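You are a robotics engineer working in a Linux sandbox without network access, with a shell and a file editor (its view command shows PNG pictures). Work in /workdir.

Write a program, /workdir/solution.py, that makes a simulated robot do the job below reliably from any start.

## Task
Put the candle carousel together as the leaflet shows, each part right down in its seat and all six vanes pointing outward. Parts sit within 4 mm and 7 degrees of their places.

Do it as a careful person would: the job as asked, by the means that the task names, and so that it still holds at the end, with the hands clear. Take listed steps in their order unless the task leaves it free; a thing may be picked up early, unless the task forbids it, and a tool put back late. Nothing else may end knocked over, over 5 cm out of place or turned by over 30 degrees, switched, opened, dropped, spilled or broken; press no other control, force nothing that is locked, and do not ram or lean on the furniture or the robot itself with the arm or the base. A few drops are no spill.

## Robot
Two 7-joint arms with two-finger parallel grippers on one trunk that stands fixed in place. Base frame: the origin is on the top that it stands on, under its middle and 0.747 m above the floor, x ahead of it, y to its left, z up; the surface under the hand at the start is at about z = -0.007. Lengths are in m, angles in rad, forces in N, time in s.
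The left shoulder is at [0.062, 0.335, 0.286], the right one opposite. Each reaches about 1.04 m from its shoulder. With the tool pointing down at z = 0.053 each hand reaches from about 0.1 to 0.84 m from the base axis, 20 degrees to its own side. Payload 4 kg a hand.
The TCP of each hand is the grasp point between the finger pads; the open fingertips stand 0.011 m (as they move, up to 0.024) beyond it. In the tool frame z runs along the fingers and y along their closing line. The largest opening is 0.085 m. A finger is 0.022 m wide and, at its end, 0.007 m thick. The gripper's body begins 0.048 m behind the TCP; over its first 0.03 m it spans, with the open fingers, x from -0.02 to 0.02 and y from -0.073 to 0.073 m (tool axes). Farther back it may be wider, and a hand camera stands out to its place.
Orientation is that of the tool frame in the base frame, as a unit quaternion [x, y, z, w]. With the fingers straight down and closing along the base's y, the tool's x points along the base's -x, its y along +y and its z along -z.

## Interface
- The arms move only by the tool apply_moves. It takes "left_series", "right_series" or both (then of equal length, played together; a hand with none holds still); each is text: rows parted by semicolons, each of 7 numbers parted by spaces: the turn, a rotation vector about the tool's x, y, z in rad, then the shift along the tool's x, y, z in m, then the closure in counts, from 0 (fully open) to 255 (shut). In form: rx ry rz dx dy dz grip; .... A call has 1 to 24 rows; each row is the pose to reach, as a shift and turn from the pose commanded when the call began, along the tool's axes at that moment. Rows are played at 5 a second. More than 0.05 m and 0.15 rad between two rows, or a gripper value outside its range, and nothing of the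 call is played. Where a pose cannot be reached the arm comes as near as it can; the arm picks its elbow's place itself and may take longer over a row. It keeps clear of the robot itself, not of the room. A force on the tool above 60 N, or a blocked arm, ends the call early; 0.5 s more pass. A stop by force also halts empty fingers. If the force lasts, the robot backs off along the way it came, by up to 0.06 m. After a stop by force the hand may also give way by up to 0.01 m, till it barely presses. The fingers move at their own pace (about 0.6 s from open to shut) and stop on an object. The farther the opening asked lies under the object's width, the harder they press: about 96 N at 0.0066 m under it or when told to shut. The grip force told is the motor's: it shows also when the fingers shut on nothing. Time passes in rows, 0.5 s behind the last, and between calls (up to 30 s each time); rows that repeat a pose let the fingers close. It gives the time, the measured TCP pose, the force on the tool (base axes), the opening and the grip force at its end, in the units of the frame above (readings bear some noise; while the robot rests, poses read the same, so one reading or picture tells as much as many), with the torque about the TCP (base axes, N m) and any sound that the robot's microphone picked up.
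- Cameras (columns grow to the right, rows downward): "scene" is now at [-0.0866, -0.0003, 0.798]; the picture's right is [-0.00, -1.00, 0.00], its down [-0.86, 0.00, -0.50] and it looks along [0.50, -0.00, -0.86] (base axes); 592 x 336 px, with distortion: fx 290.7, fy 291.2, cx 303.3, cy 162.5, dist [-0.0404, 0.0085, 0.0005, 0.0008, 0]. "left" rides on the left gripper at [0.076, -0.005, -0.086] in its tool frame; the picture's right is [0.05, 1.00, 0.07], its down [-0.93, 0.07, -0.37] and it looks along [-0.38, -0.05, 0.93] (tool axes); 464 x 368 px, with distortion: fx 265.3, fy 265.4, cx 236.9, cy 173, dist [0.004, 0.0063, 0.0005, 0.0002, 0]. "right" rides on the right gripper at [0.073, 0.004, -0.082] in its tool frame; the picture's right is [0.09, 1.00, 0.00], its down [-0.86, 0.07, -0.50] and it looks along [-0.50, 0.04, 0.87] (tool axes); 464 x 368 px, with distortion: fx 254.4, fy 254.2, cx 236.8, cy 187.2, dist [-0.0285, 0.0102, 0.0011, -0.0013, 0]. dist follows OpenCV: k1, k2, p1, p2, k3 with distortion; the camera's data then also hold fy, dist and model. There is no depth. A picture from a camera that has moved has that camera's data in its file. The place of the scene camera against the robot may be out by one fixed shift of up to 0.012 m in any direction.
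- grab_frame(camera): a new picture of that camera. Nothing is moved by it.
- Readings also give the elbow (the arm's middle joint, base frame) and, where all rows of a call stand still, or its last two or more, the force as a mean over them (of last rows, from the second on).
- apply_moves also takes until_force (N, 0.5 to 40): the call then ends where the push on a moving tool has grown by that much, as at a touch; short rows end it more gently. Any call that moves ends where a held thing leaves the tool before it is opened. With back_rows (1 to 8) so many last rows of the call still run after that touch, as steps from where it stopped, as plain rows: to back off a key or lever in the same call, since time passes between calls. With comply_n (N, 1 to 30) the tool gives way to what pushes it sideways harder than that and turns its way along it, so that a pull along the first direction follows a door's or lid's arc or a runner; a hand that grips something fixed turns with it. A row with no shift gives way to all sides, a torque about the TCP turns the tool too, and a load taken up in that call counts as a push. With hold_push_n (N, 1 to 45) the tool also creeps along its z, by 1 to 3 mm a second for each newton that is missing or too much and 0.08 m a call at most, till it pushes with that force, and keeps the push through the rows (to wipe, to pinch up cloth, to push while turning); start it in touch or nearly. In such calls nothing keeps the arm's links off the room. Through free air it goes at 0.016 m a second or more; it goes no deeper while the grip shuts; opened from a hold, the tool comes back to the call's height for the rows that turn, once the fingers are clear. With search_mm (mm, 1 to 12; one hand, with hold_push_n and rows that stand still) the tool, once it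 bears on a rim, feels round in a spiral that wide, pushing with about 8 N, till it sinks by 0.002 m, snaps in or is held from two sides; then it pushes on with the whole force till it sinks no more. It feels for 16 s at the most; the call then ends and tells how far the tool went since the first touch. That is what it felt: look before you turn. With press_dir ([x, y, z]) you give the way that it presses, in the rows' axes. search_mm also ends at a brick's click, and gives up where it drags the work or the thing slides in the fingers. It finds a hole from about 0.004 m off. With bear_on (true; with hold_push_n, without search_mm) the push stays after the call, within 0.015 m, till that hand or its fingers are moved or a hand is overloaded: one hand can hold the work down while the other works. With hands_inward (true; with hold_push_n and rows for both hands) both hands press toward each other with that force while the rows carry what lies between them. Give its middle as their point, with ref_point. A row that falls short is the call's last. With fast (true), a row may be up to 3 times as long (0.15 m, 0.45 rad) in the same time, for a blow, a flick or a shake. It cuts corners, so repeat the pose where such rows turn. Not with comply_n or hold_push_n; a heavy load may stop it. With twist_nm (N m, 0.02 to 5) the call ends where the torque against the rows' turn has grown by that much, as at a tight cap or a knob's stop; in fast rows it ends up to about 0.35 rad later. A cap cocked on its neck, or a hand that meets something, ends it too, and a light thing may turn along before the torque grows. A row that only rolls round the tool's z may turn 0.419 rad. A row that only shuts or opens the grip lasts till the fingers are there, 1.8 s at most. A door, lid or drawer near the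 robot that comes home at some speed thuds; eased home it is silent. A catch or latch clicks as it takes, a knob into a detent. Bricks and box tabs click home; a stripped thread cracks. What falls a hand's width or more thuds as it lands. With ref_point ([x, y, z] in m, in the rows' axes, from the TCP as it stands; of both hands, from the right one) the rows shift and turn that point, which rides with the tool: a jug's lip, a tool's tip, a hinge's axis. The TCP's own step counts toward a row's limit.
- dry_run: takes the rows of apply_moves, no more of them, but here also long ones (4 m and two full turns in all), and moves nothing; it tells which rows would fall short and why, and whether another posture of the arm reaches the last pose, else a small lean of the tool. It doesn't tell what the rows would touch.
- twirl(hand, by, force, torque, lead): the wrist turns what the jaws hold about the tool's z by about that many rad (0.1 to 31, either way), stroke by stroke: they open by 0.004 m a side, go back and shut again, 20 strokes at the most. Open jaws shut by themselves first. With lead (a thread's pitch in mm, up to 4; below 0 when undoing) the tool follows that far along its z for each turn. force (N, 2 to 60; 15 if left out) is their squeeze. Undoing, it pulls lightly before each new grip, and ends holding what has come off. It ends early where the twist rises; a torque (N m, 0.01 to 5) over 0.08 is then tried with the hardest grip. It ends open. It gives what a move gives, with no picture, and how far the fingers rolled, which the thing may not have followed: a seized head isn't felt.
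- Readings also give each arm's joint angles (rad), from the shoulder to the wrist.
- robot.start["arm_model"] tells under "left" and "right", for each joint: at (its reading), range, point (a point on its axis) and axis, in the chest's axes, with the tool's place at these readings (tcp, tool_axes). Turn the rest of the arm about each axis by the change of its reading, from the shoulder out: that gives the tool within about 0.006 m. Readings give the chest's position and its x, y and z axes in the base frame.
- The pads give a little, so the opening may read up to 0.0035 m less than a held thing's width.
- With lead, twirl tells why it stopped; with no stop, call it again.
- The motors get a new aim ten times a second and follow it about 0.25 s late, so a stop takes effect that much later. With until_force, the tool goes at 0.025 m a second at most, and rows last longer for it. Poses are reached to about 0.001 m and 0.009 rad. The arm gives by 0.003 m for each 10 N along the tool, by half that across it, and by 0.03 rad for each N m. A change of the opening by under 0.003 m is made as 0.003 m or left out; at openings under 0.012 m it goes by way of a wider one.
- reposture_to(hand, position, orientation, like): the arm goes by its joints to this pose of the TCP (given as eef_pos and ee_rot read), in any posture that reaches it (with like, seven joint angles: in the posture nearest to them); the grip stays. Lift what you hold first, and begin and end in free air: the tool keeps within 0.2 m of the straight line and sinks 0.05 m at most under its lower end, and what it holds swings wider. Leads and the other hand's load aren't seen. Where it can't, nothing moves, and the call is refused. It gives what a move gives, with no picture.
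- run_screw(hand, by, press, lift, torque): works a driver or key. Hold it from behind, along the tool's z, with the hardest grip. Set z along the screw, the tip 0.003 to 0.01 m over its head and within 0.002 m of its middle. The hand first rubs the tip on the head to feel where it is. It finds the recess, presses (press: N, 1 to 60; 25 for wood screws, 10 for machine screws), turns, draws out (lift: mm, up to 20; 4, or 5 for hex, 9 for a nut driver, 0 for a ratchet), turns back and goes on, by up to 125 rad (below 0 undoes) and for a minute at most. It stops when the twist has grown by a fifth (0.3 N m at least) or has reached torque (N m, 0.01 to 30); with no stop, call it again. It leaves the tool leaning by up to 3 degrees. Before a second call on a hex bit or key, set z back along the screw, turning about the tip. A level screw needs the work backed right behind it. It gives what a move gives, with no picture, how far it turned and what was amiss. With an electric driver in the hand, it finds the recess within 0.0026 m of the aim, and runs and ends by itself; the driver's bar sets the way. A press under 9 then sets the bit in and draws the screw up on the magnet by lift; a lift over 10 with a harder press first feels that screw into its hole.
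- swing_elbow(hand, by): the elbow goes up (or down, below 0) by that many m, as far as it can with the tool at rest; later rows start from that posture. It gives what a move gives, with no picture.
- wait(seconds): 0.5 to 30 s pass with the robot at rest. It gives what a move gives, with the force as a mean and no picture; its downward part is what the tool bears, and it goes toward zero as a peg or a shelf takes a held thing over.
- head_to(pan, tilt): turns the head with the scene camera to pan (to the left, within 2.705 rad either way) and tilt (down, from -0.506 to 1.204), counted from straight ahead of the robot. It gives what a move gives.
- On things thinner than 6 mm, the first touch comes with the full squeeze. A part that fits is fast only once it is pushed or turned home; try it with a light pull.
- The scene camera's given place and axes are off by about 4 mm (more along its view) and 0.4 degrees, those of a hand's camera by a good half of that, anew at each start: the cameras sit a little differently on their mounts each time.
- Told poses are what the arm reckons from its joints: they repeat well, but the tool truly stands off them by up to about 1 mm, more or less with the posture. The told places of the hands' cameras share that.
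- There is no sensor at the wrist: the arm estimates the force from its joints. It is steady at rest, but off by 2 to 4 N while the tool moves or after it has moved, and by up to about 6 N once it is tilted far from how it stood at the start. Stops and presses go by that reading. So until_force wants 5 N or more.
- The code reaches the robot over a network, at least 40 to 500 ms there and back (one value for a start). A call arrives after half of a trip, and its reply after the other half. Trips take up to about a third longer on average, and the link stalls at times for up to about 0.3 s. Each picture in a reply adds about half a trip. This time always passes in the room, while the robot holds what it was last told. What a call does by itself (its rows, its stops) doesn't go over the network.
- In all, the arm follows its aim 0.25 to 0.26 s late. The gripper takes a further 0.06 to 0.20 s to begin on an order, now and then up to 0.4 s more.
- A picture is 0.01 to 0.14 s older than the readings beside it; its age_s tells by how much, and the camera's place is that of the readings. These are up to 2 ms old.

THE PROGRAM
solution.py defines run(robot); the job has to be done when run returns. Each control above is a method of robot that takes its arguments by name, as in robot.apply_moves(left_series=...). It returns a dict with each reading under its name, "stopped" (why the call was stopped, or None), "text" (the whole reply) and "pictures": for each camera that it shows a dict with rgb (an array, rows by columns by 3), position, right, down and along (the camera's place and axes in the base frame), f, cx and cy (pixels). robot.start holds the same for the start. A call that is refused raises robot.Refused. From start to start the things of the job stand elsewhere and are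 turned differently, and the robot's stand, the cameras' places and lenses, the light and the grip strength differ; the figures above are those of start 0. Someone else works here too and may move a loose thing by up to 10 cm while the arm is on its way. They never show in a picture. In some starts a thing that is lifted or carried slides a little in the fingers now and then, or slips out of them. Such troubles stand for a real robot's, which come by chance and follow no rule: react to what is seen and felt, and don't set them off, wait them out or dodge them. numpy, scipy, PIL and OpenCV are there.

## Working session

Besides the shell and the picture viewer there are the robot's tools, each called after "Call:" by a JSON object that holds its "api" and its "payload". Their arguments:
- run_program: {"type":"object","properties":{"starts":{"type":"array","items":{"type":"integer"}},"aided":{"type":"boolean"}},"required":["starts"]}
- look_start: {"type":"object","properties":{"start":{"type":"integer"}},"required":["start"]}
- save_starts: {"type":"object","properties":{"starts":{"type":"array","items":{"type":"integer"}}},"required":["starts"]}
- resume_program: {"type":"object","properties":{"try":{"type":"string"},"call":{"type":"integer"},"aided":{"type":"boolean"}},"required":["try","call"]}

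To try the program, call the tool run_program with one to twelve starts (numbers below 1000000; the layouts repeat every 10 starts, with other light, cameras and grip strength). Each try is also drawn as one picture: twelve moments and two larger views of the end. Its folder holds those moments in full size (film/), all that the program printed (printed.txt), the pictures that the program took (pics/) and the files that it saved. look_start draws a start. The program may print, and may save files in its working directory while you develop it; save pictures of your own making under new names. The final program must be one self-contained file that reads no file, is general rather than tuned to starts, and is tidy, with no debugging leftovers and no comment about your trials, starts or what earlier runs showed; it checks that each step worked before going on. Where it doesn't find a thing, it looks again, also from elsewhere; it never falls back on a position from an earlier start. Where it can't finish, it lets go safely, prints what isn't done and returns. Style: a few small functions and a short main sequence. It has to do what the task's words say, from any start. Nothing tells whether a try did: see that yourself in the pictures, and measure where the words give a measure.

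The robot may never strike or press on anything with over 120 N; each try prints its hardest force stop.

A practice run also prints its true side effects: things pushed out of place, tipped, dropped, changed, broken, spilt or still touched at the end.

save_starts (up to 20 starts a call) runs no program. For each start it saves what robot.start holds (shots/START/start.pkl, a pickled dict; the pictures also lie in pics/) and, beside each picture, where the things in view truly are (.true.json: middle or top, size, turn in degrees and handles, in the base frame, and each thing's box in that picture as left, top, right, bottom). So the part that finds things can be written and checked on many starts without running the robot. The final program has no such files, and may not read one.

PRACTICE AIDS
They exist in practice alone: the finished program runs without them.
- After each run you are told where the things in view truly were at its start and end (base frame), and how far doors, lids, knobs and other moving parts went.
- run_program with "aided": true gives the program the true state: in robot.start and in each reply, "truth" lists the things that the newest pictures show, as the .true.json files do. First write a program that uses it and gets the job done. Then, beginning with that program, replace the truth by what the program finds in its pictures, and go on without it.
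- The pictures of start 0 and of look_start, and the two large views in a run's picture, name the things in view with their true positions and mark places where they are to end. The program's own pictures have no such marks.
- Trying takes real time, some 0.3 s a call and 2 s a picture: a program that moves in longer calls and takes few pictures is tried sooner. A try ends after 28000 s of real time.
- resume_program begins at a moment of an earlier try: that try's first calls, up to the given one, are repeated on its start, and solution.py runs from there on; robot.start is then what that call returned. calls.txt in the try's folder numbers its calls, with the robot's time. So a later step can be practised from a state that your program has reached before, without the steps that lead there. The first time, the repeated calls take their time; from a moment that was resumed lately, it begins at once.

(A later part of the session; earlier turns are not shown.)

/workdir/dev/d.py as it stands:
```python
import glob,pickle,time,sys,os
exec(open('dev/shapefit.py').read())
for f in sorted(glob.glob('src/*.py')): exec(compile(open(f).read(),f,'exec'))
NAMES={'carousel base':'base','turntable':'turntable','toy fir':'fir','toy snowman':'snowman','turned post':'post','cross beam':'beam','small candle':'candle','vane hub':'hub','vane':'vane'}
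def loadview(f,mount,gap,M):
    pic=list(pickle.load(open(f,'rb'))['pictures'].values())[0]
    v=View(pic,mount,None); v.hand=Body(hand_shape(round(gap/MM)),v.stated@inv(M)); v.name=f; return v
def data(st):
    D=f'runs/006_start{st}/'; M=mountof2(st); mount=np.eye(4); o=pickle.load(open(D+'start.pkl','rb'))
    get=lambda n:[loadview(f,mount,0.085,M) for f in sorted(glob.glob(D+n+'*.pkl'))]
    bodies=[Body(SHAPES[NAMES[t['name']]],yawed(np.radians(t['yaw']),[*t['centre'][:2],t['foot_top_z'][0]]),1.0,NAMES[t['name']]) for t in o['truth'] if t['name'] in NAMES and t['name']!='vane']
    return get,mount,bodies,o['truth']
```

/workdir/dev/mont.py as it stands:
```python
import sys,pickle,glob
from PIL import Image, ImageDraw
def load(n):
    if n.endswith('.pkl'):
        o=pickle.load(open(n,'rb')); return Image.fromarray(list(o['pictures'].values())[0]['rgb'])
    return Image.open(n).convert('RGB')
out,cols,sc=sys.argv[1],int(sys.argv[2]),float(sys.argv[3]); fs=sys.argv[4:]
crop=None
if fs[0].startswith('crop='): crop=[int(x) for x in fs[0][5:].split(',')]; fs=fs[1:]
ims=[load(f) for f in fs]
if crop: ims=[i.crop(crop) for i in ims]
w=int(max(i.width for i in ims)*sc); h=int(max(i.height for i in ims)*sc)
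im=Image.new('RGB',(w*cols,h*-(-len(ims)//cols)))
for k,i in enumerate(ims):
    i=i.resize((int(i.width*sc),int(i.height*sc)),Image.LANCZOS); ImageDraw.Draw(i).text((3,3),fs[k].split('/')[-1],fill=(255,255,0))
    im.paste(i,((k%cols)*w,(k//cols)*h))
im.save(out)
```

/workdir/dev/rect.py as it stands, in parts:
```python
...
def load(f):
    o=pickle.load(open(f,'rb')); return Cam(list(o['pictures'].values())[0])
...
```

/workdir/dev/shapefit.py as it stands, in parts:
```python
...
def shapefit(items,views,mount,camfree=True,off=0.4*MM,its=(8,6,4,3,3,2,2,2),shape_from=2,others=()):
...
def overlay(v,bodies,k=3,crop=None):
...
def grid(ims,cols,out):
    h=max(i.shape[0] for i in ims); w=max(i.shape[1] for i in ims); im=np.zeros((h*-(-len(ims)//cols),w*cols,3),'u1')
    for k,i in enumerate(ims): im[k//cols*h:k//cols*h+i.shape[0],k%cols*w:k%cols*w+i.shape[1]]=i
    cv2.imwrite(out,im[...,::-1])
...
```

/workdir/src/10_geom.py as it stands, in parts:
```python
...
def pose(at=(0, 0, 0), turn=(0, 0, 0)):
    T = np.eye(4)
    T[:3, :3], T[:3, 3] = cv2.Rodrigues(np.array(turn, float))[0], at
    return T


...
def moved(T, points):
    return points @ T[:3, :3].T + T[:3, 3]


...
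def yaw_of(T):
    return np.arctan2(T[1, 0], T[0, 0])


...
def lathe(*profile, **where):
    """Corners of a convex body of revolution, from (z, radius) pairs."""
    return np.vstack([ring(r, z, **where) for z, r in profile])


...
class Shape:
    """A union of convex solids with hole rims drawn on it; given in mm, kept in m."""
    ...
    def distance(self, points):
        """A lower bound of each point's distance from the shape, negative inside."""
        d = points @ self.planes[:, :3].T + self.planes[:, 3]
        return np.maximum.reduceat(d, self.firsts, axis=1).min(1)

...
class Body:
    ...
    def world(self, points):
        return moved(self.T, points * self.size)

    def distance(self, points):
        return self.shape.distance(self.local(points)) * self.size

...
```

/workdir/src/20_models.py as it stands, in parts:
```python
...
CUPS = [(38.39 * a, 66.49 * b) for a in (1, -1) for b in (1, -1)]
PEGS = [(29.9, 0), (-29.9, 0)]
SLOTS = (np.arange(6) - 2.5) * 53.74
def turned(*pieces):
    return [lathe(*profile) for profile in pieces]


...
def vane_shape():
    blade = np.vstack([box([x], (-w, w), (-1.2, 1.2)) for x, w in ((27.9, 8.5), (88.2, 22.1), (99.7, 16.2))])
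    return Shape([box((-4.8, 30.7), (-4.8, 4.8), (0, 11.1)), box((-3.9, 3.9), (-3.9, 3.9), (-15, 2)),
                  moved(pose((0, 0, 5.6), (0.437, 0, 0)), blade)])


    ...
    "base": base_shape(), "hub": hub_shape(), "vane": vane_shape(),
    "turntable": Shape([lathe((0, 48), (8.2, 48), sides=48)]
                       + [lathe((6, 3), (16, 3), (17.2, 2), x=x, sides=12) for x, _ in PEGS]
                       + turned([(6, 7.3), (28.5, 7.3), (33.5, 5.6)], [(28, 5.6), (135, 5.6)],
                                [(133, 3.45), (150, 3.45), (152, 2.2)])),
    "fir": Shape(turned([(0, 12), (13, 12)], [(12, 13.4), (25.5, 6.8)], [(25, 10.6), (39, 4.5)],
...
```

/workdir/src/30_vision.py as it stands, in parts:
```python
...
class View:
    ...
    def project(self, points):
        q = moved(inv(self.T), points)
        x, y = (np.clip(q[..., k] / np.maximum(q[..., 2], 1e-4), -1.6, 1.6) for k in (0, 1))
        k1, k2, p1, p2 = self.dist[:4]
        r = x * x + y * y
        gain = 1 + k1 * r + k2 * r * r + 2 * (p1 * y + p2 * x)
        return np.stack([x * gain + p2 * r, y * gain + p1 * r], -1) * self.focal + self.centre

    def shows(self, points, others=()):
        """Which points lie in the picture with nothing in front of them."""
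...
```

View /workdir/v/a.png

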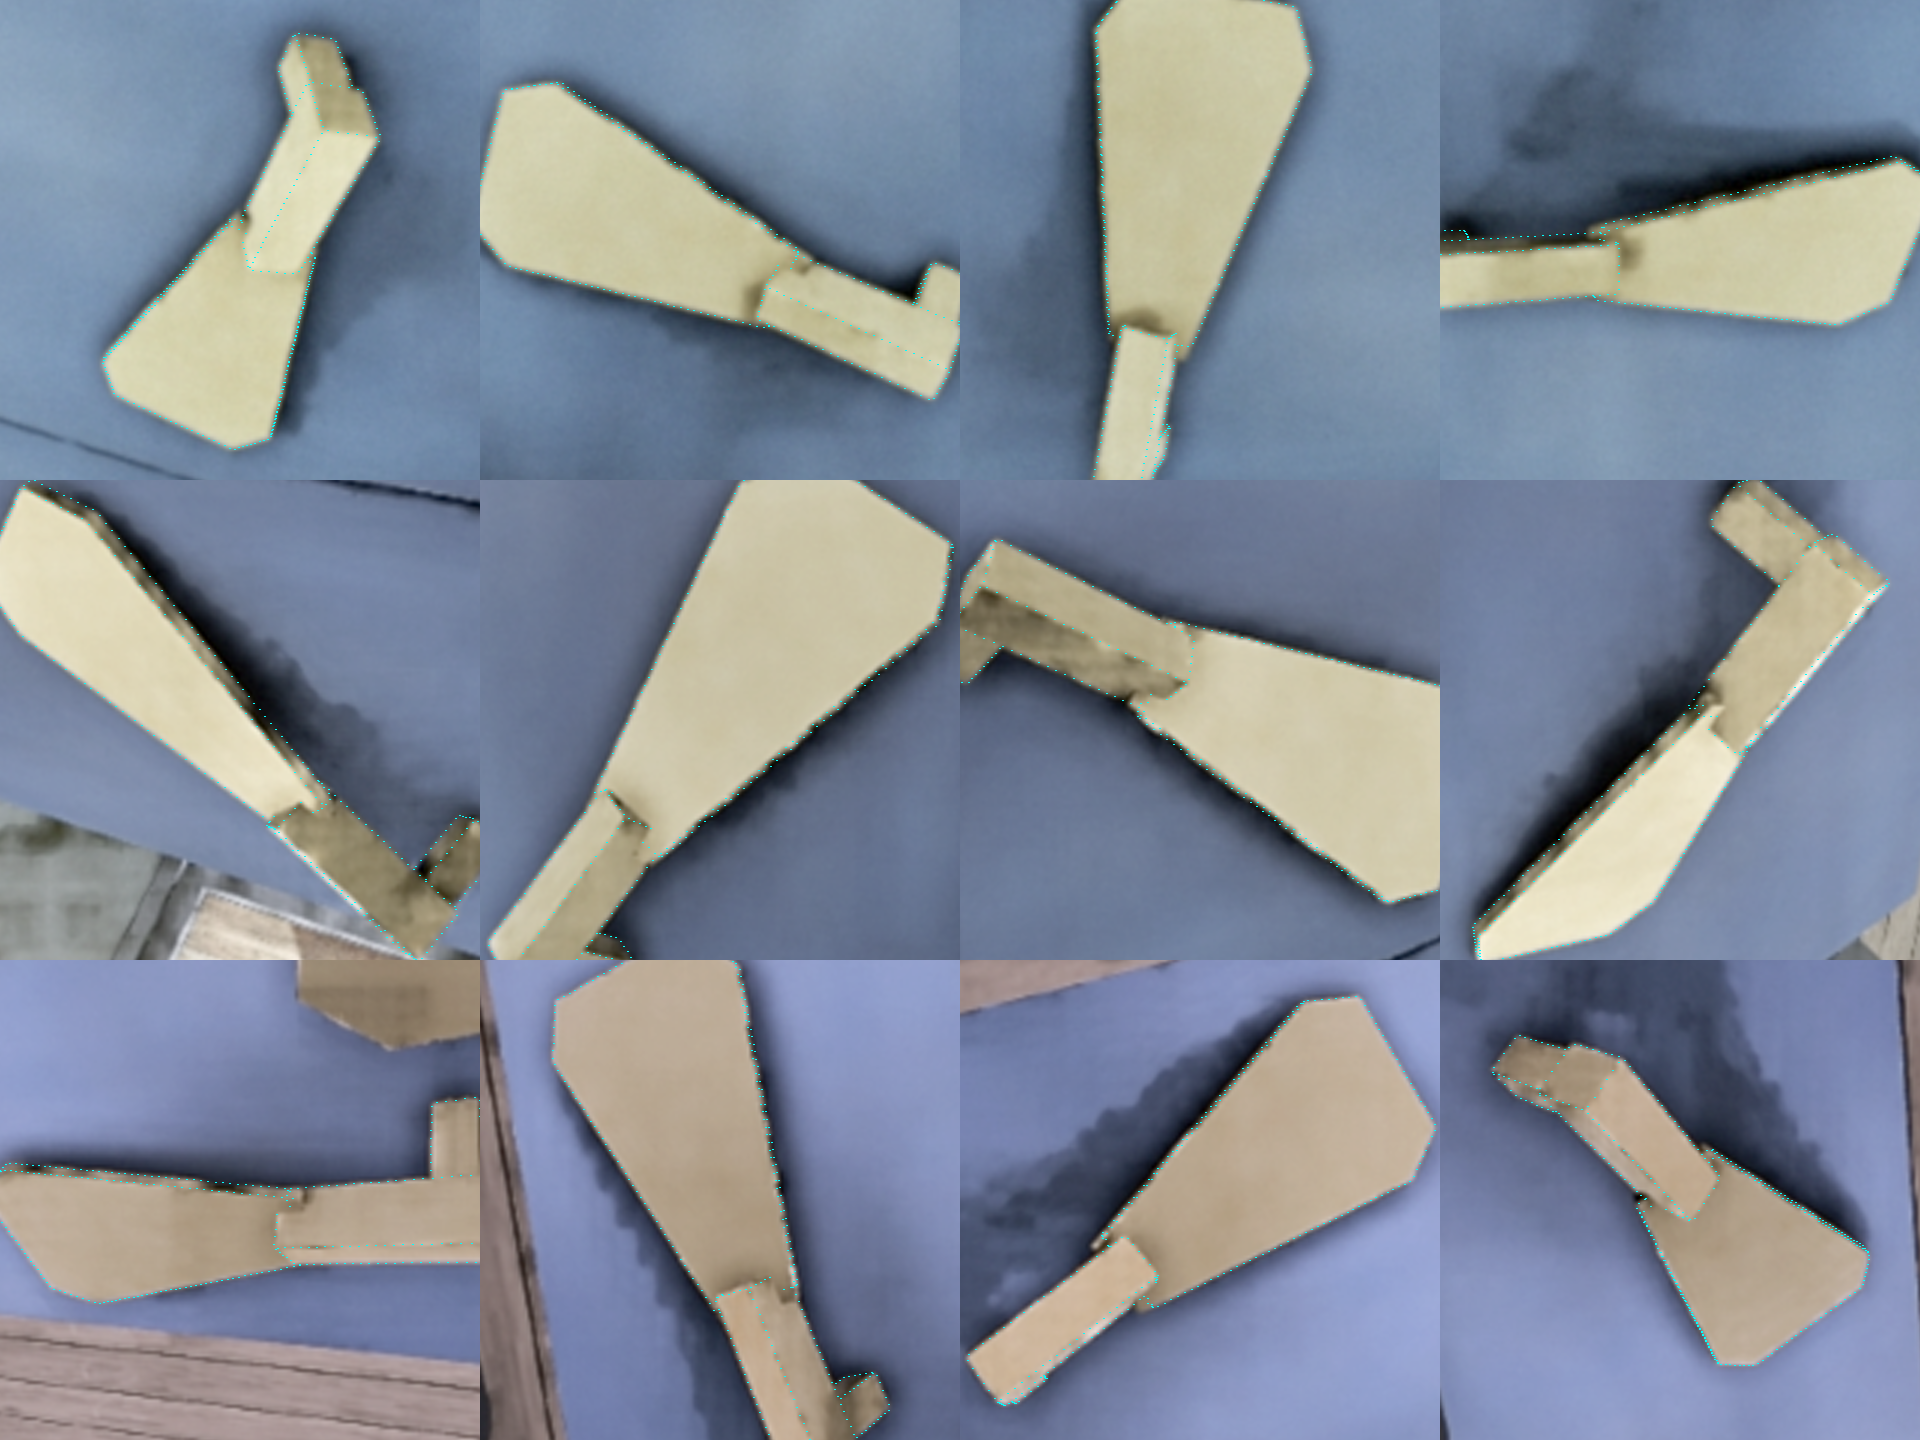

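```bash
cd /workdir && python - <<'E'
s=open('src/20_models.py').read()
s=s.replace('''    return Shape([box((-4.8, 30.7), (-4.8, 4.8), (0, 11.1)), box((-3.9, 3.9), (-3.9, 3.9), (-15, 2)),
                  moved(pose((0, 0, 5.6), (0.437, 0, 0)), blade)])''','''    return Shape([box((-4.8, 30.5), (-4.8, 4.8), (0, 11.3)), box((-3.85, 3.85), (-3.85, 3.85), (-14.7, 2)),
                  moved(pose((0, 0, 5.65), (0.436, 0, 0)), blade)])''')
open('src/20_models.py','w').write(s)
E
cat > dev/cal6.py <<'E'
exec(open('dev/d.py').read())
cal=pickle.load(open('dev/cal.pkl','rb')); ims=[]
for st in range(20,30):
    if st==28: continue
    get,mount,bodies,truth=data(st); mount[:],size,BT=cal[st]; V=get('turn')+get('base'); b=bodies[1]; b.size=size; b.T[2,3]=BT[2,3]; y0=yaw_of(b.T)
    print(st,fit(b,V,(5,5,1,0,0,3),reaches=(4,3,2,2)),np.degrees(yaw_of(b.T)-y0))
    P=dict(R=48,h=8.2,br=7.3,bh=28.5,sr=5.6,sh=135,tr=3.45,th=152,px=29.9,pr=3,ph=17.2)
    shapefit([(turntable,P,list(P),[(b,[.02,.02,.0005,0,0,.2])])],V,mount,camfree=False,its=(4,4,3,3,3,2,2,2))
    ims+=[overlay(V[0],[b],3,crop=(480,480))]
grid(ims[:12],3,'v/a.png')
E
python dev/cal6.py | grep -v "median\|offs"
```

```text
20 0.587624028757737 2.1849121585823035
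turntable R=48.30, h=7.26, br=7.65, bh=28.59, sr=5.82, sh=134.99, tr=3.81, th=152.21, px=29.73, pr=2.94, ph=17.05
    [209.8  -58.92  -8.49] [144.29  -0.    -0.  ]
21 0.6795077187934608 1.4557508503255432
turntable R=48.13, h=7.64, br=7.56, bh=27.73, sr=5.76, sh=134.73, tr=3.76, th=152.32, px=29.57, pr=2.31, ph=17.33
    [204.93  43.57  -2.42] [164.61  -0.    -0.  ]
22 0.5466241305072361 0.9308703936404576
turntable R=48.36, h=7.00, br=7.54, bh=28.18, sr=5.60, sh=135.43, tr=3.95, th=151.50, px=29.77, pr=2.78, ph=17.16
    [197.85  39.91  -5.24] [152.04  -0.    -0.  ]
23 0.6286904418795506 -1.3993181426435288
turntable R=48.22, h=7.37, br=7.62, bh=28.18, sr=5.75, sh=134.95, tr=3.94, th=152.50, px=29.75, pr=3.81, ph=17.94
    [  96.47 -105.23   -1.32] [58.62  0.   -0.  ]
24 0.6092192966718493 -1.1008137611076423
turntable R=48.28, h=7.44, br=7.66, bh=27.66, sr=5.73, sh=135.09, tr=3.79, th=152.75, px=29.79, pr=3.06, ph=17.35
    [ 154.41 -132.4    -7.64] [-156.5   -0.    -0. ]
25 0.6059890486463888 -1.091563350223941
turntable R=48.26, h=7.51, br=7.66, bh=28.09, sr=5.81, sh=134.67, tr=3.81, th=152.55, px=29.94, pr=2.96, ph=17.21
    [137.5  -63.47  -8.82] [-54.47   0.     0.  ]
26 0.5869646021303347 -0.608003966093575
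turntable R=47.94, h=7.84, br=7.86, bh=28.89, sr=5.72, sh=135.17, tr=3.85, th=151.05, px=29.84, pr=2.87, ph=17.21
    [190.95 -72.1   -8.58] [-2.26  0.   -0.  ]
27 0.5629301096951593 1.0068728105571458
turntable R=48.43, h=7.43, br=7.65, bh=27.80, sr=5.68, sh=136.05, tr=3.54, th=153.06, px=30.23, pr=3.06, ph=17.38
    [140.3  -52.62  -6.66] [157.85   0.    -0.  ]
29 0.6138128415289655 0.7152282418038244
turntable R=48.26, h=7.25, br=7.97, bh=28.27, sr=5.74, sh=134.61, tr=3.83, th=152.42, px=29.77, pr=2.82, ph=17.20
    [125.81 -87.18  -6.75] [106.39  -0.     0.  ]
```

View /workdir/v/a.png

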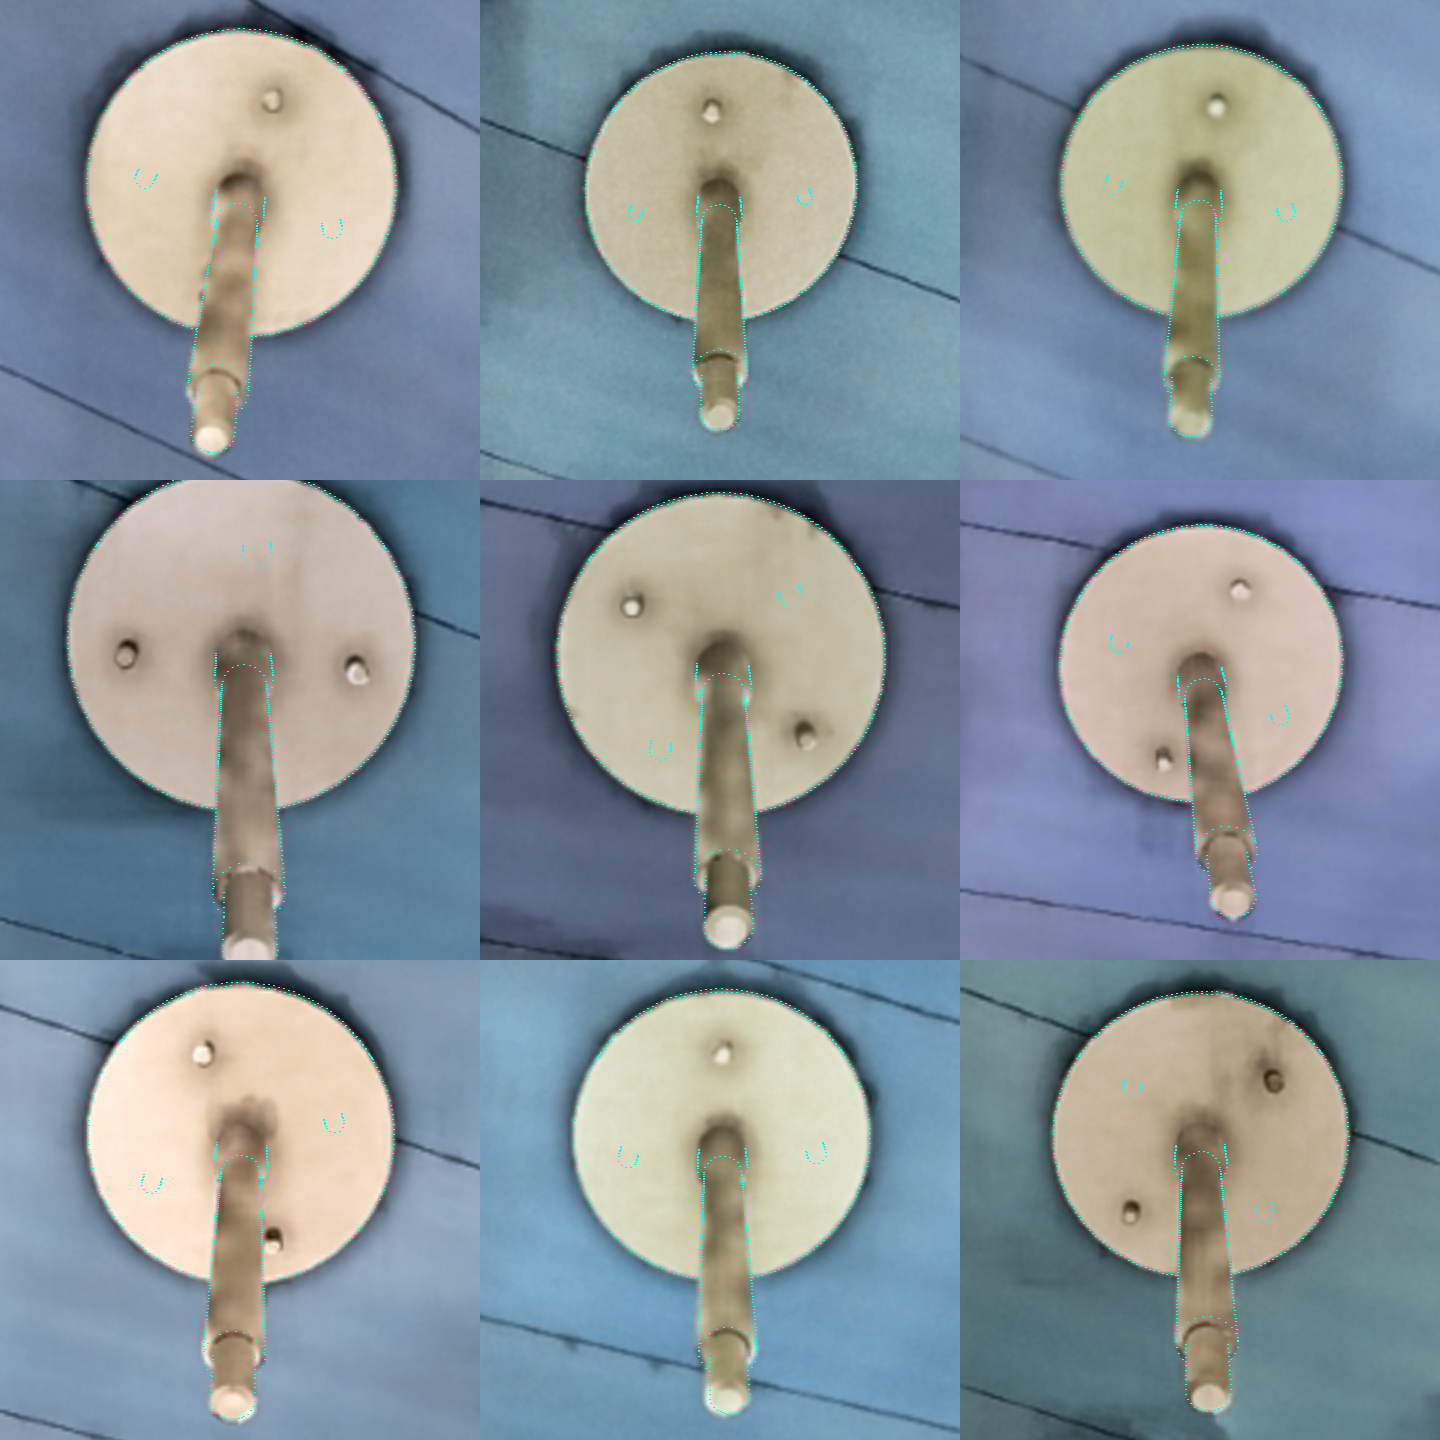

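```bash
cd /workdir && sed -i 's/b.T\[2,3\]=BT\[2,3\]; y0/b.T[2,3]=BT[2,3]; b.T=b.T@yawed(np.pi\/2); y0/; s/P=dict(R=48,h=8.2,br=7.3,bh=28.5,sr=5.6,sh=135,tr=3.45,th=152,px=29.9,pr=3,ph=17.2)/P=dict(R=48.2,h=7.5,br=7.65,bh=28.2,sr=5.73,sh=135,tr=3.8,th=152.3,px=30.7,pr=2.7,ph=17.2)/' dev/cal6.py && python dev/cal6.py | grep -v "median\|offs"
```

```text
20 0.5953006807542173 1.5624052824767383
turntable R=48.30, h=7.23, br=7.65, bh=28.64, sr=5.83, sh=134.66, tr=3.84, th=152.65, px=31.23, pr=2.83, ph=16.03
    [209.81 -58.91  -8.45] [-126.34    0.     -0.  ]
21 0.6868750575718358 0.15560411703196947
turntable R=48.14, h=7.62, br=7.56, bh=27.67, sr=5.76, sh=134.70, tr=3.81, th=152.28, px=31.67, pr=2.77, ph=17.10
    [204.94  43.58  -2.4 ] [-106.16    0.     -0.  ]
22 0.5544528061259866 0.6636546216418351
turntable R=48.36, h=6.97, br=7.53, bh=28.08, sr=5.60, sh=135.37, tr=4.01, th=151.41, px=31.43, pr=2.62, ph=16.93
    [197.86  39.92  -5.21] [-119.14    0.     -0.  ]
23 0.6284326859327941 -1.7928562811638693
turntable R=48.21, h=7.36, br=7.61, bh=27.99, sr=5.76, sh=135.94, tr=3.94, th=152.46, px=31.11, pr=2.98, ph=16.70
    [  96.51 -105.21   -1.26] [151.08   0.     0.  ]
24 0.6124050940368536 1.1004810934700788
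turntable R=48.27, h=7.44, br=7.66, bh=27.54, sr=5.73, sh=135.03, tr=3.79, th=152.80, px=31.65, pr=2.96, ph=17.54
    [ 154.42 -132.39   -7.64] [-66.48   0.    -0.  ]
25 0.6188569066276558 1.461022806092755
turntable R=48.26, h=7.48, br=7.67, bh=28.10, sr=5.82, sh=134.34, tr=3.82, th=152.53, px=31.30, pr=2.94, ph=16.86
    [137.49 -63.46  -8.78] [38.66 -0.   -0.  ]
26 0.5673444794081621 -0.3562482947221701
turntable R=47.94, h=7.79, br=7.86, bh=28.58, sr=5.72, sh=135.13, tr=3.86, th=151.01, px=31.38, pr=2.86, ph=17.37
    [190.95 -72.09  -8.54] [88.25  0.    0.  ]
27 0.5995218716661502 2.105498036264907
turntable R=48.44, h=7.43, br=7.67, bh=27.66, sr=5.70, sh=136.11, tr=4.14, th=152.22, px=31.39, pr=2.91, ph=17.22
    [140.28 -52.6   -6.69] [-112.09    0.      0.  ]
29 0.6420114582459499 -2.075510640934316
turntable R=48.25, h=7.24, br=7.98, bh=28.20, sr=5.75, sh=135.32, tr=3.84, th=152.37, px=31.58, pr=2.95, ph=16.85
    [125.85 -87.18  -6.71] [-165.47   -0.     -0.  ]
```

View /workdir/v/a.png

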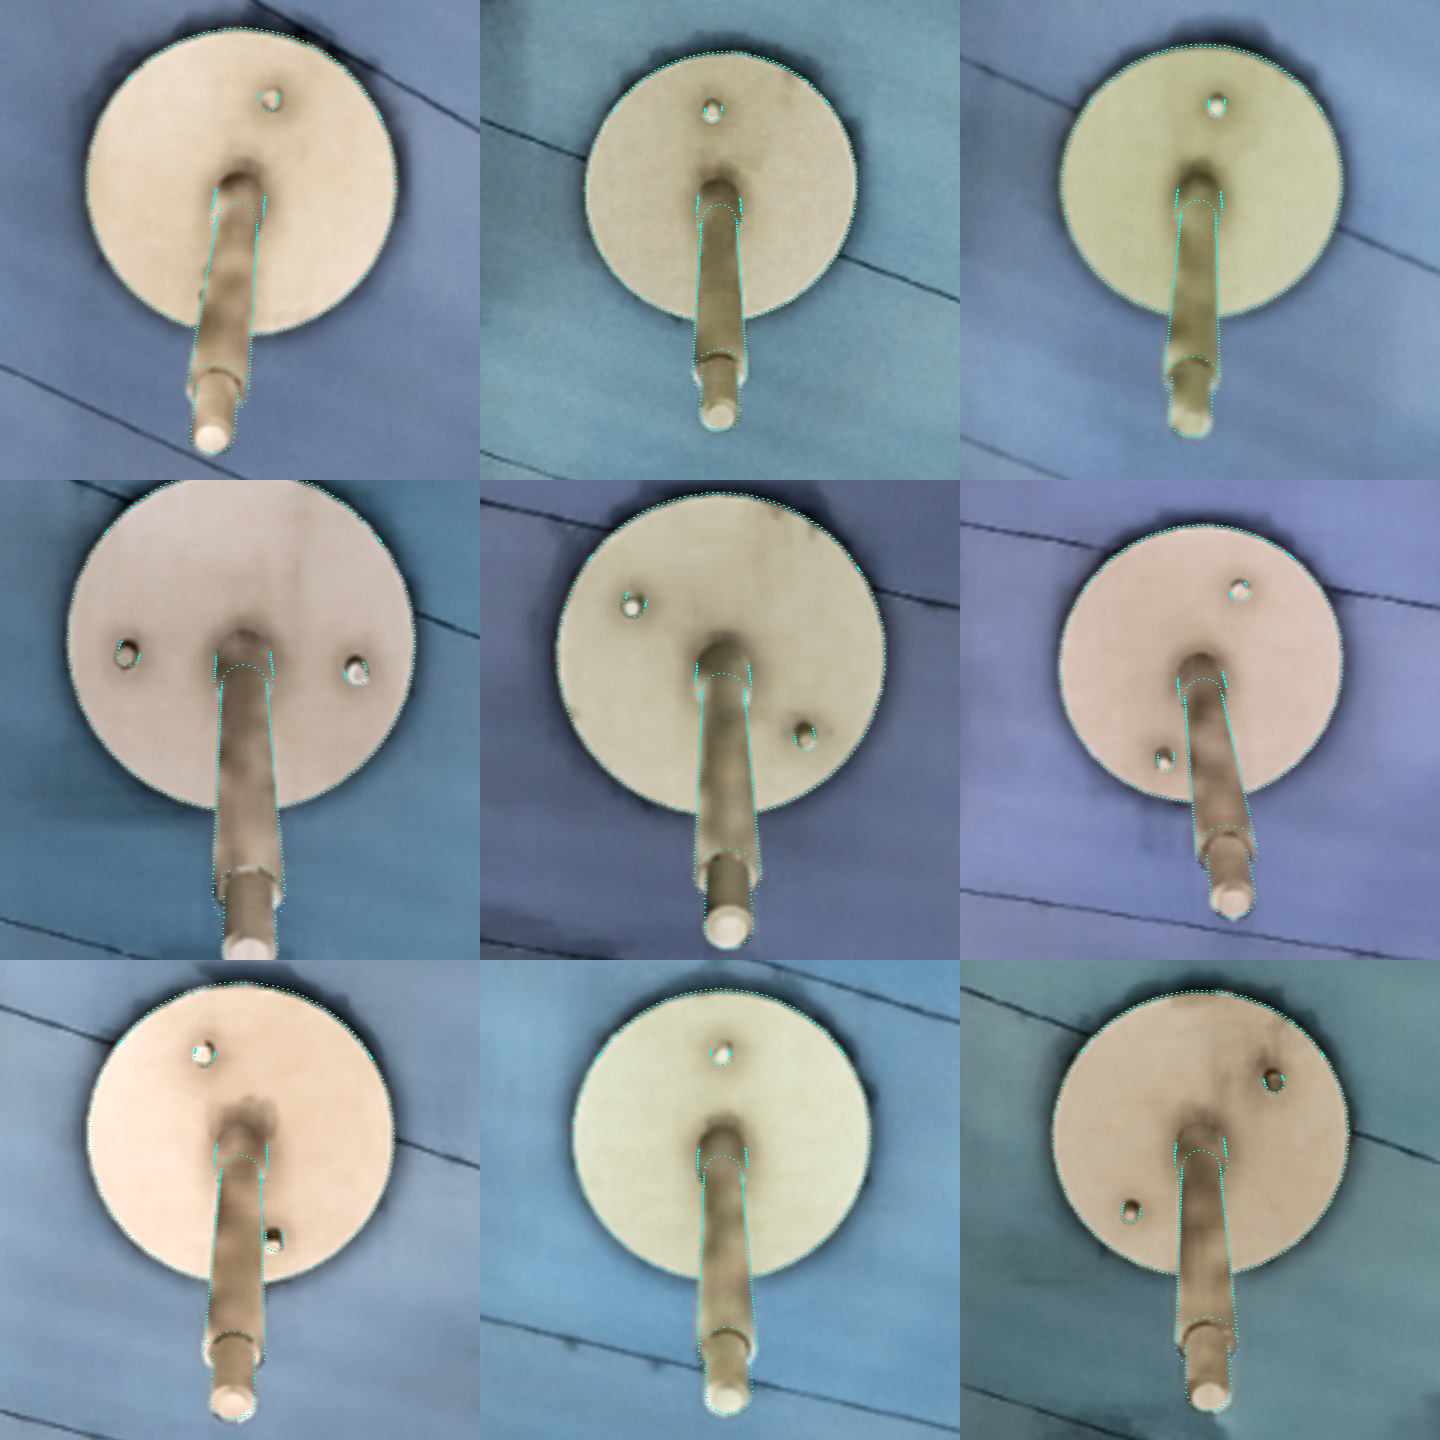

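```bash
cd /workdir && python - <<'E'
s=open('src/20_models.py').read()
s=s.replace("PEGS = [(29.9, 0), (-29.9, 0)]","PEGS = [(31.55, 0), (-31.55, 0)]")
s=s.replace('''Shape([lathe((0, 48), (8.2, 48), sides=48)]
                       + [lathe((6, 3), (16, 3), (17.2, 2), x=x, sides=12) for x, _ in PEGS]
                       + turned([(6, 7.3), (28.5, 7.3), (33.5, 5.6)], [(28, 5.6), (135, 5.6)],
                                [(133, 3.45), (150, 3.45), (152, 2.2)])),''','''Shape([lathe((0, 48.2), (7.6, 48.2), sides=48)]
                       + [lathe((6, 2.9), (15.8, 2.9), (17.2, 1.9), x=x, sides=12) for x, _ in PEGS]
                       + turned([(6, 7.7), (28.2, 7.7), (33.2, 5.75)], [(28, 5.75), (135, 5.75)],
                                [(133, 3.85), (150.3, 3.85), (152.3, 2.6)])),''')
open('src/20_models.py','w').write(s)
E
python dev/mont.py v/a.png 4 1 runs/006_start25/survey[2-5].pkl runs/006_start29/survey[2-5].pkl runs/006_start22/survey[2-5].pkl runs/006_start23/survey[2-5].pkl
```

```text
(no output)
```

View /workdir/v/a.png

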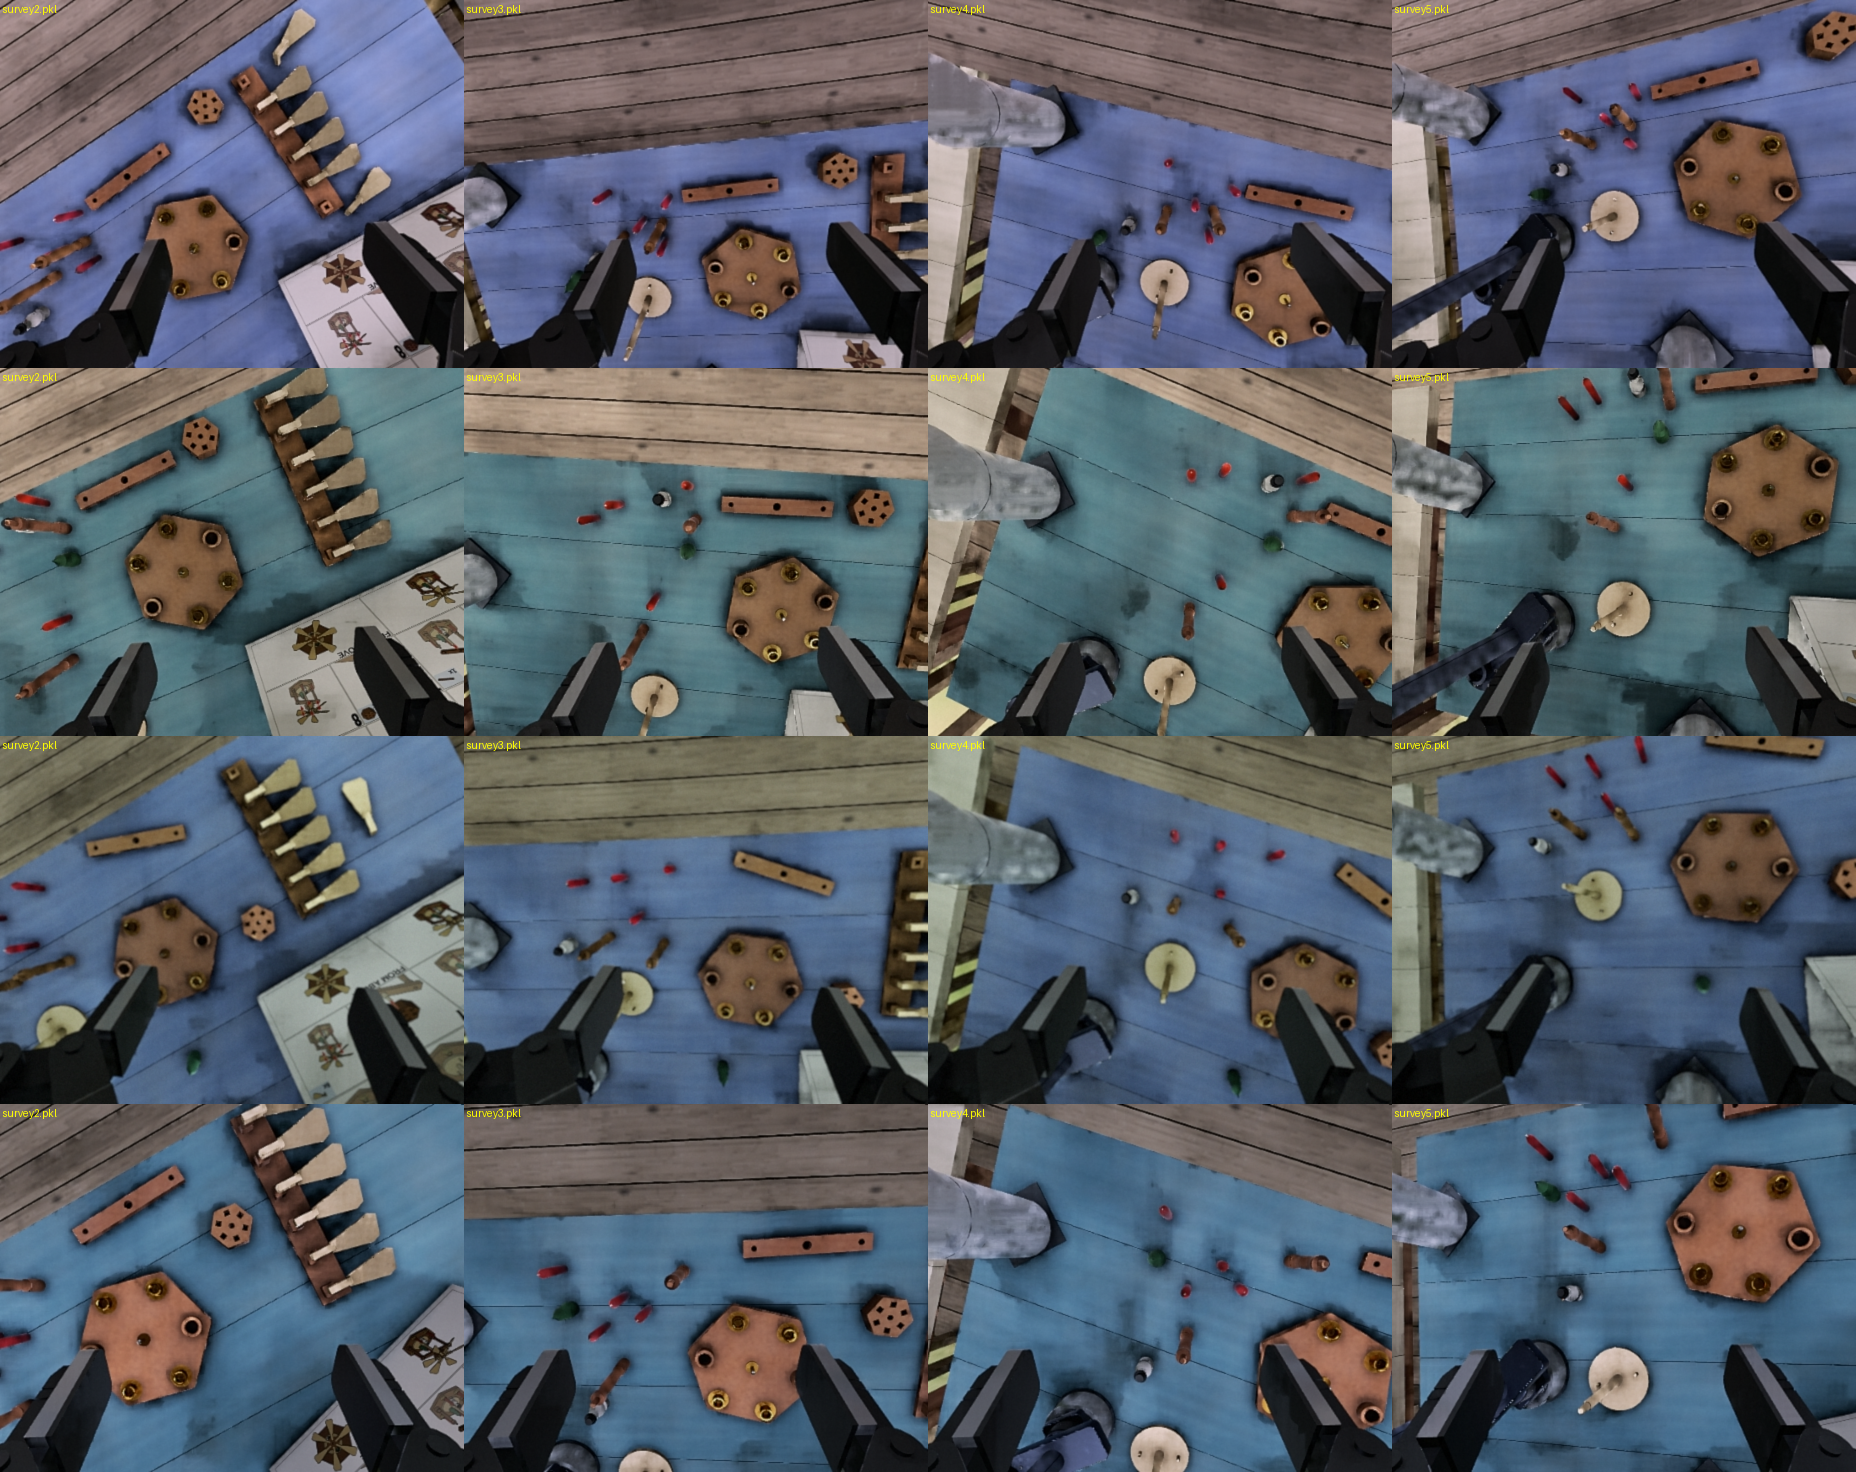

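```bash
cd /workdir && cat > dev/col.py <<'E'
exec(open('dev/d.py').read())
cal=pickle.load(open('dev/cal.pkl','rb')); S={}
rng=np.random.default_rng(0); core={}
for n,s in SHAPES.items():
    P=rng.uniform(s.corners.min(0),s.corners.max(0),(20000,3)); d=s.distance(P); core[n]=P[d<max(-2*MM,d.min()*.2)][:200]
plot=np.full((900,1800,3),255,'u1'); COL=dict(table=(0,0,255),base=(255,128,0),turntable=(200,200,0),fir=(0,160,0),snowman=(0,0,0),post=(120,60,0),beam=(255,0,255),candle=(255,0,0),hub=(0,200,200))
for st in range(20,30):
    get,mount,bodies,truth=data(st); mount[:],size,BT=cal[st]; V=get('survey')
    for b in bodies: b.size=size; b.T[2,3]=BT[2,3]
    q=[round(fit(b,V,(3,3,1,0,0,3),bodies,reaches=(2,2,2)),2) for b in bodies]; print(st,*[f'{b.name}:{x}' for b,x in zip(bodies,q)])
    for v in V:
        L=np.log(np.float32(v.rgb)+10); F=np.dstack([L[...,0]-L[...,1],L[...,2]-L[...,1],L.mean(2)]); tb=np.median(F[F[...,1]-F[...,0]>0.2],0); S.setdefault('table',[]).append(tb)
        for b in bodies:
            P=b.world(core[b.name]); P=P[v.shows(P,[o for o in bodies if o is not b])]
            if len(P)>150: uv=v.project(P).round().astype(int); S.setdefault(b.name,[]).append(np.median(F[uv[:,1],uv[:,0]],0)-[0,0,tb[2]])
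for n,a in S.items():
    a=np.array(a); print(n,a.mean(0),a.std(0),a.min(0),a.max(0))
    for p in a: cv2.circle(plot,(int(330+p[0]*330),int(450-p[1]*500)),2,COL[n],-1); cv2.circle(plot,(int(1230+p[0]*330),int(450-p[2]*300)),2,COL[n],-1)
cv2.imwrite('v/a.png',plot[...,::-1])
E
python dev/col.py
```

```text
20 base:0.41 turntable:0.46 fir:0.26 snowman:0.37 post:0.44 post:0.41 beam:0.44 candle:0.65 candle:0.66 candle:0.6 candle:0.73 hub:0.69
21 base:0.55 turntable:0.61 fir:0.32 snowman:0.48 post:0.5 post:0.5 beam:0.8 candle:0.64 candle:0.76 candle:0.75 candle:0.68 hub:0.76
22 base:0.46 turntable:0.56 fir:0.35 snowman:0.44 post:0.54 post:0.51 beam:0.64 candle:0.65 candle:0.54 candle:0.57 candle:0.65 hub:0.62
23 base:0.58 turntable:0.61 fir:0.39 snowman:0.52 post:0.58 post:0.52 beam:0.8 candle:0.79 candle:0.65 candle:0.69 candle:0.67 hub:0.74
24 base:0.49 turntable:0.52 fir:0.29 snowman:0.49 post:0.42 post:0.32 beam:0.68 candle:0.51 candle:0.52 candle:0.57 candle:0.6 hub:0.66
25 base:0.59 turntable:0.61 fir:0.39 snowman:0.44 post:0.46 post:0.49 beam:0.68 candle:0.7 candle:0.55 candle:0.56 candle:0.77 hub:0.72
26 base:0.26 turntable:0.39 fir:0.33 snowman:0.39 post:0.32 post:0.42 beam:0.4 candle:0.39 candle:0.5 candle:0.61 candle:0.73 hub:0.44
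27 base:0.44 turntable:0.49 fir:0.35 snowman:0.38 post:0.54 post:0.43 beam:0.64 candle:0.63 candle:0.6 candle:0.69 candle:0.7 hub:0.6
28 base:0.37 turntable:0.34 fir:0.24 snowman:0.35 post:0.31 post:0.25 beam:0.55 candle:0.44 candle:0.5 candle:0.52 candle:0.68 hub:0.6
29 base:0.57 turntable:0.61 fir:0.31 snowman:0.56 post:0.48 post:0.5 beam:0.78 candle:0.69 candle:0.74 candle:0.77 candle:0.78 hub:0.77
table [-0.24  0.21  4.8 ] [0.09 0.08 0.1 ] [-0.38  0.05  4.59] [-0.1   0.34  5.07]
hub [ 0.32 -0.26 -0.09] [0.03 0.05 0.12] [ 0.25 -0.37 -0.4 ] [ 0.37 -0.17  0.12]
base [ 0.31 -0.3  -0.17] [0.04 0.05 0.1 ] [ 0.25 -0.4  -0.32] [ 0.39 -0.2   0.02]
post [ 0.36 -0.31 -0.6 ] [0.07 0.1  0.18] [ 0.19 -0.52 -1.01] [ 0.53 -0.12 -0.15]
beam [ 0.34 -0.24 -0.13] [0.06 0.06 0.13] [ 0.21 -0.36 -0.33] [ 0.43 -0.15  0.15]
turntable [ 0.09 -0.19  0.36] [0.05 0.05 0.1 ] [ 0.01 -0.29  0.21] [ 0.16 -0.1   0.55]
fir [-0.59 -0.33 -0.93] [0.08 0.06 0.22] [-0.69 -0.47 -1.4 ] [-0.45 -0.23 -0.43]
snowman [-0.02  0.03 -0.08] [0.04 0.04 0.44] [-0.09 -0.03 -1.07] [0.05 0.09 0.58]
candle [ 1.09  0.24 -0.77] [0.15 0.2  0.21] [ 0.63 -0.24 -1.27] [ 1.44  0.54 -0.29]
```

View /workdir/v/a.png

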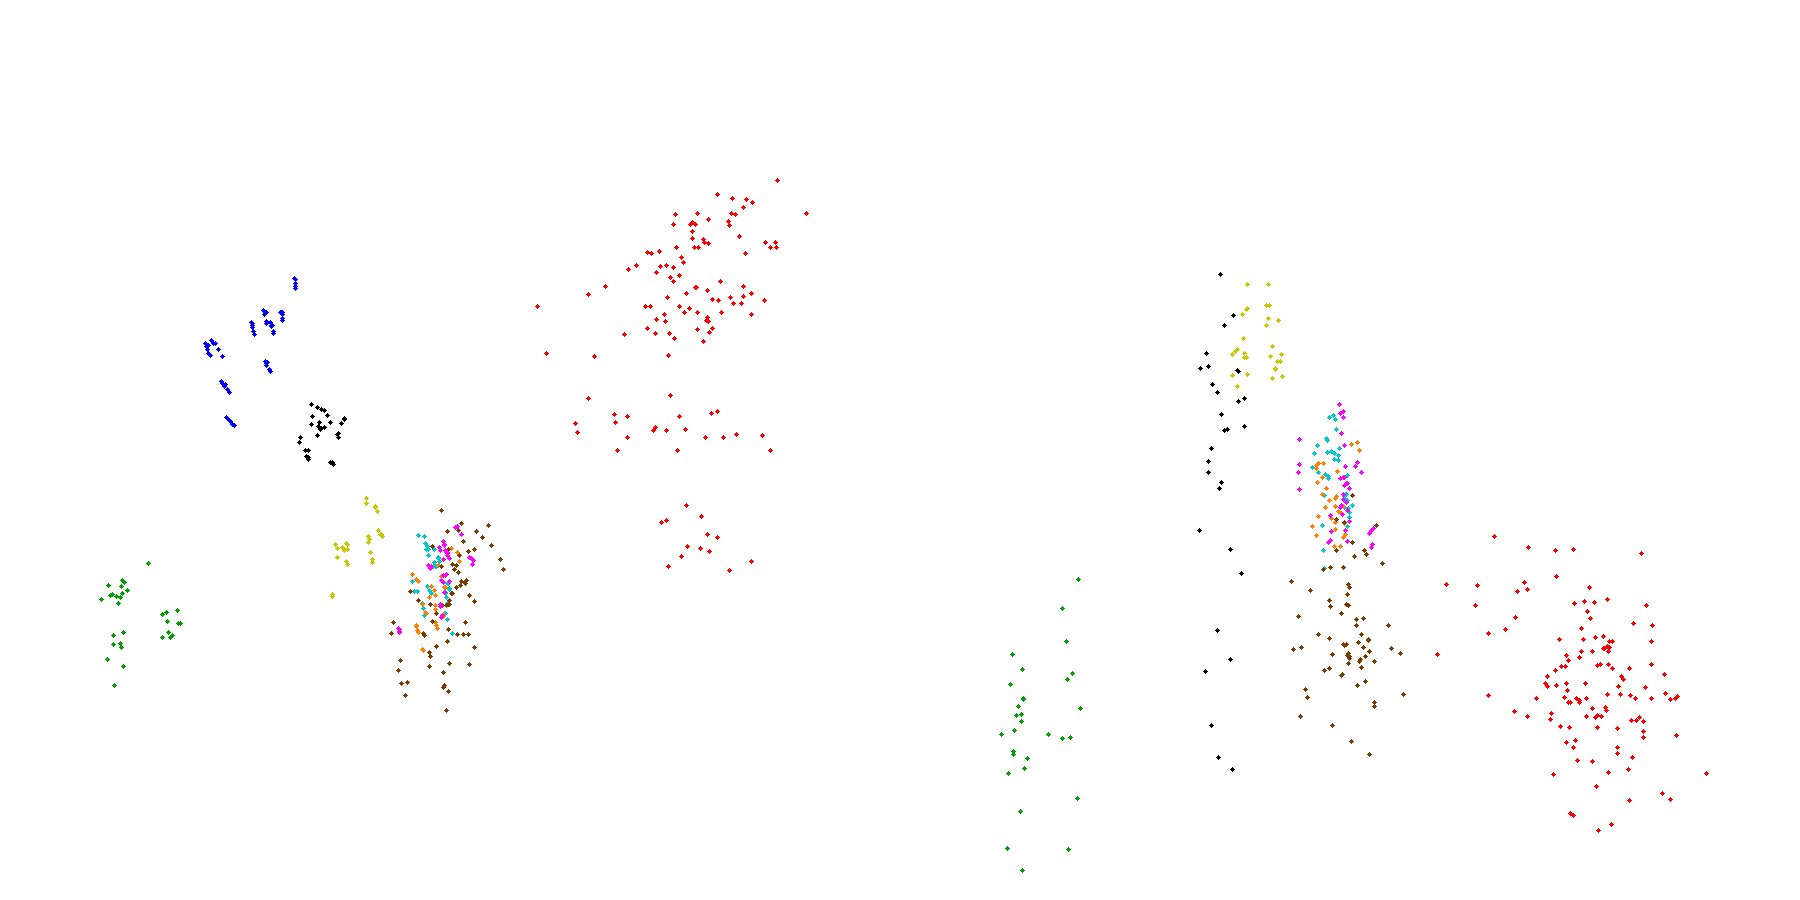

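```bash
cd /workdir && python dev/mont.py v/a.png 4 1 runs/006_start2[0257]/survey0.pkl runs/006_start2[0257]/survey1.pkl runs/006_start2[0257]/leaf.pkl; python - <<'E'
import json
for st in range(10):
    d=json.load(open(f'/workdir/shots/{st}/pics/000_scene.true.json'))
    print(st,[ (t['name'],t['centre'],t['size'],t['yaw']) for t in d['things'] if t['name'] not in ('carousel base','turntable','toy fir','toy snowman','turned post','cross beam','small candle','vane hub','vane')])
E
```

```text
0 []
1 []
2 []
3 []
4 []
5 []
6 []
7 []
8 []
9 []
```

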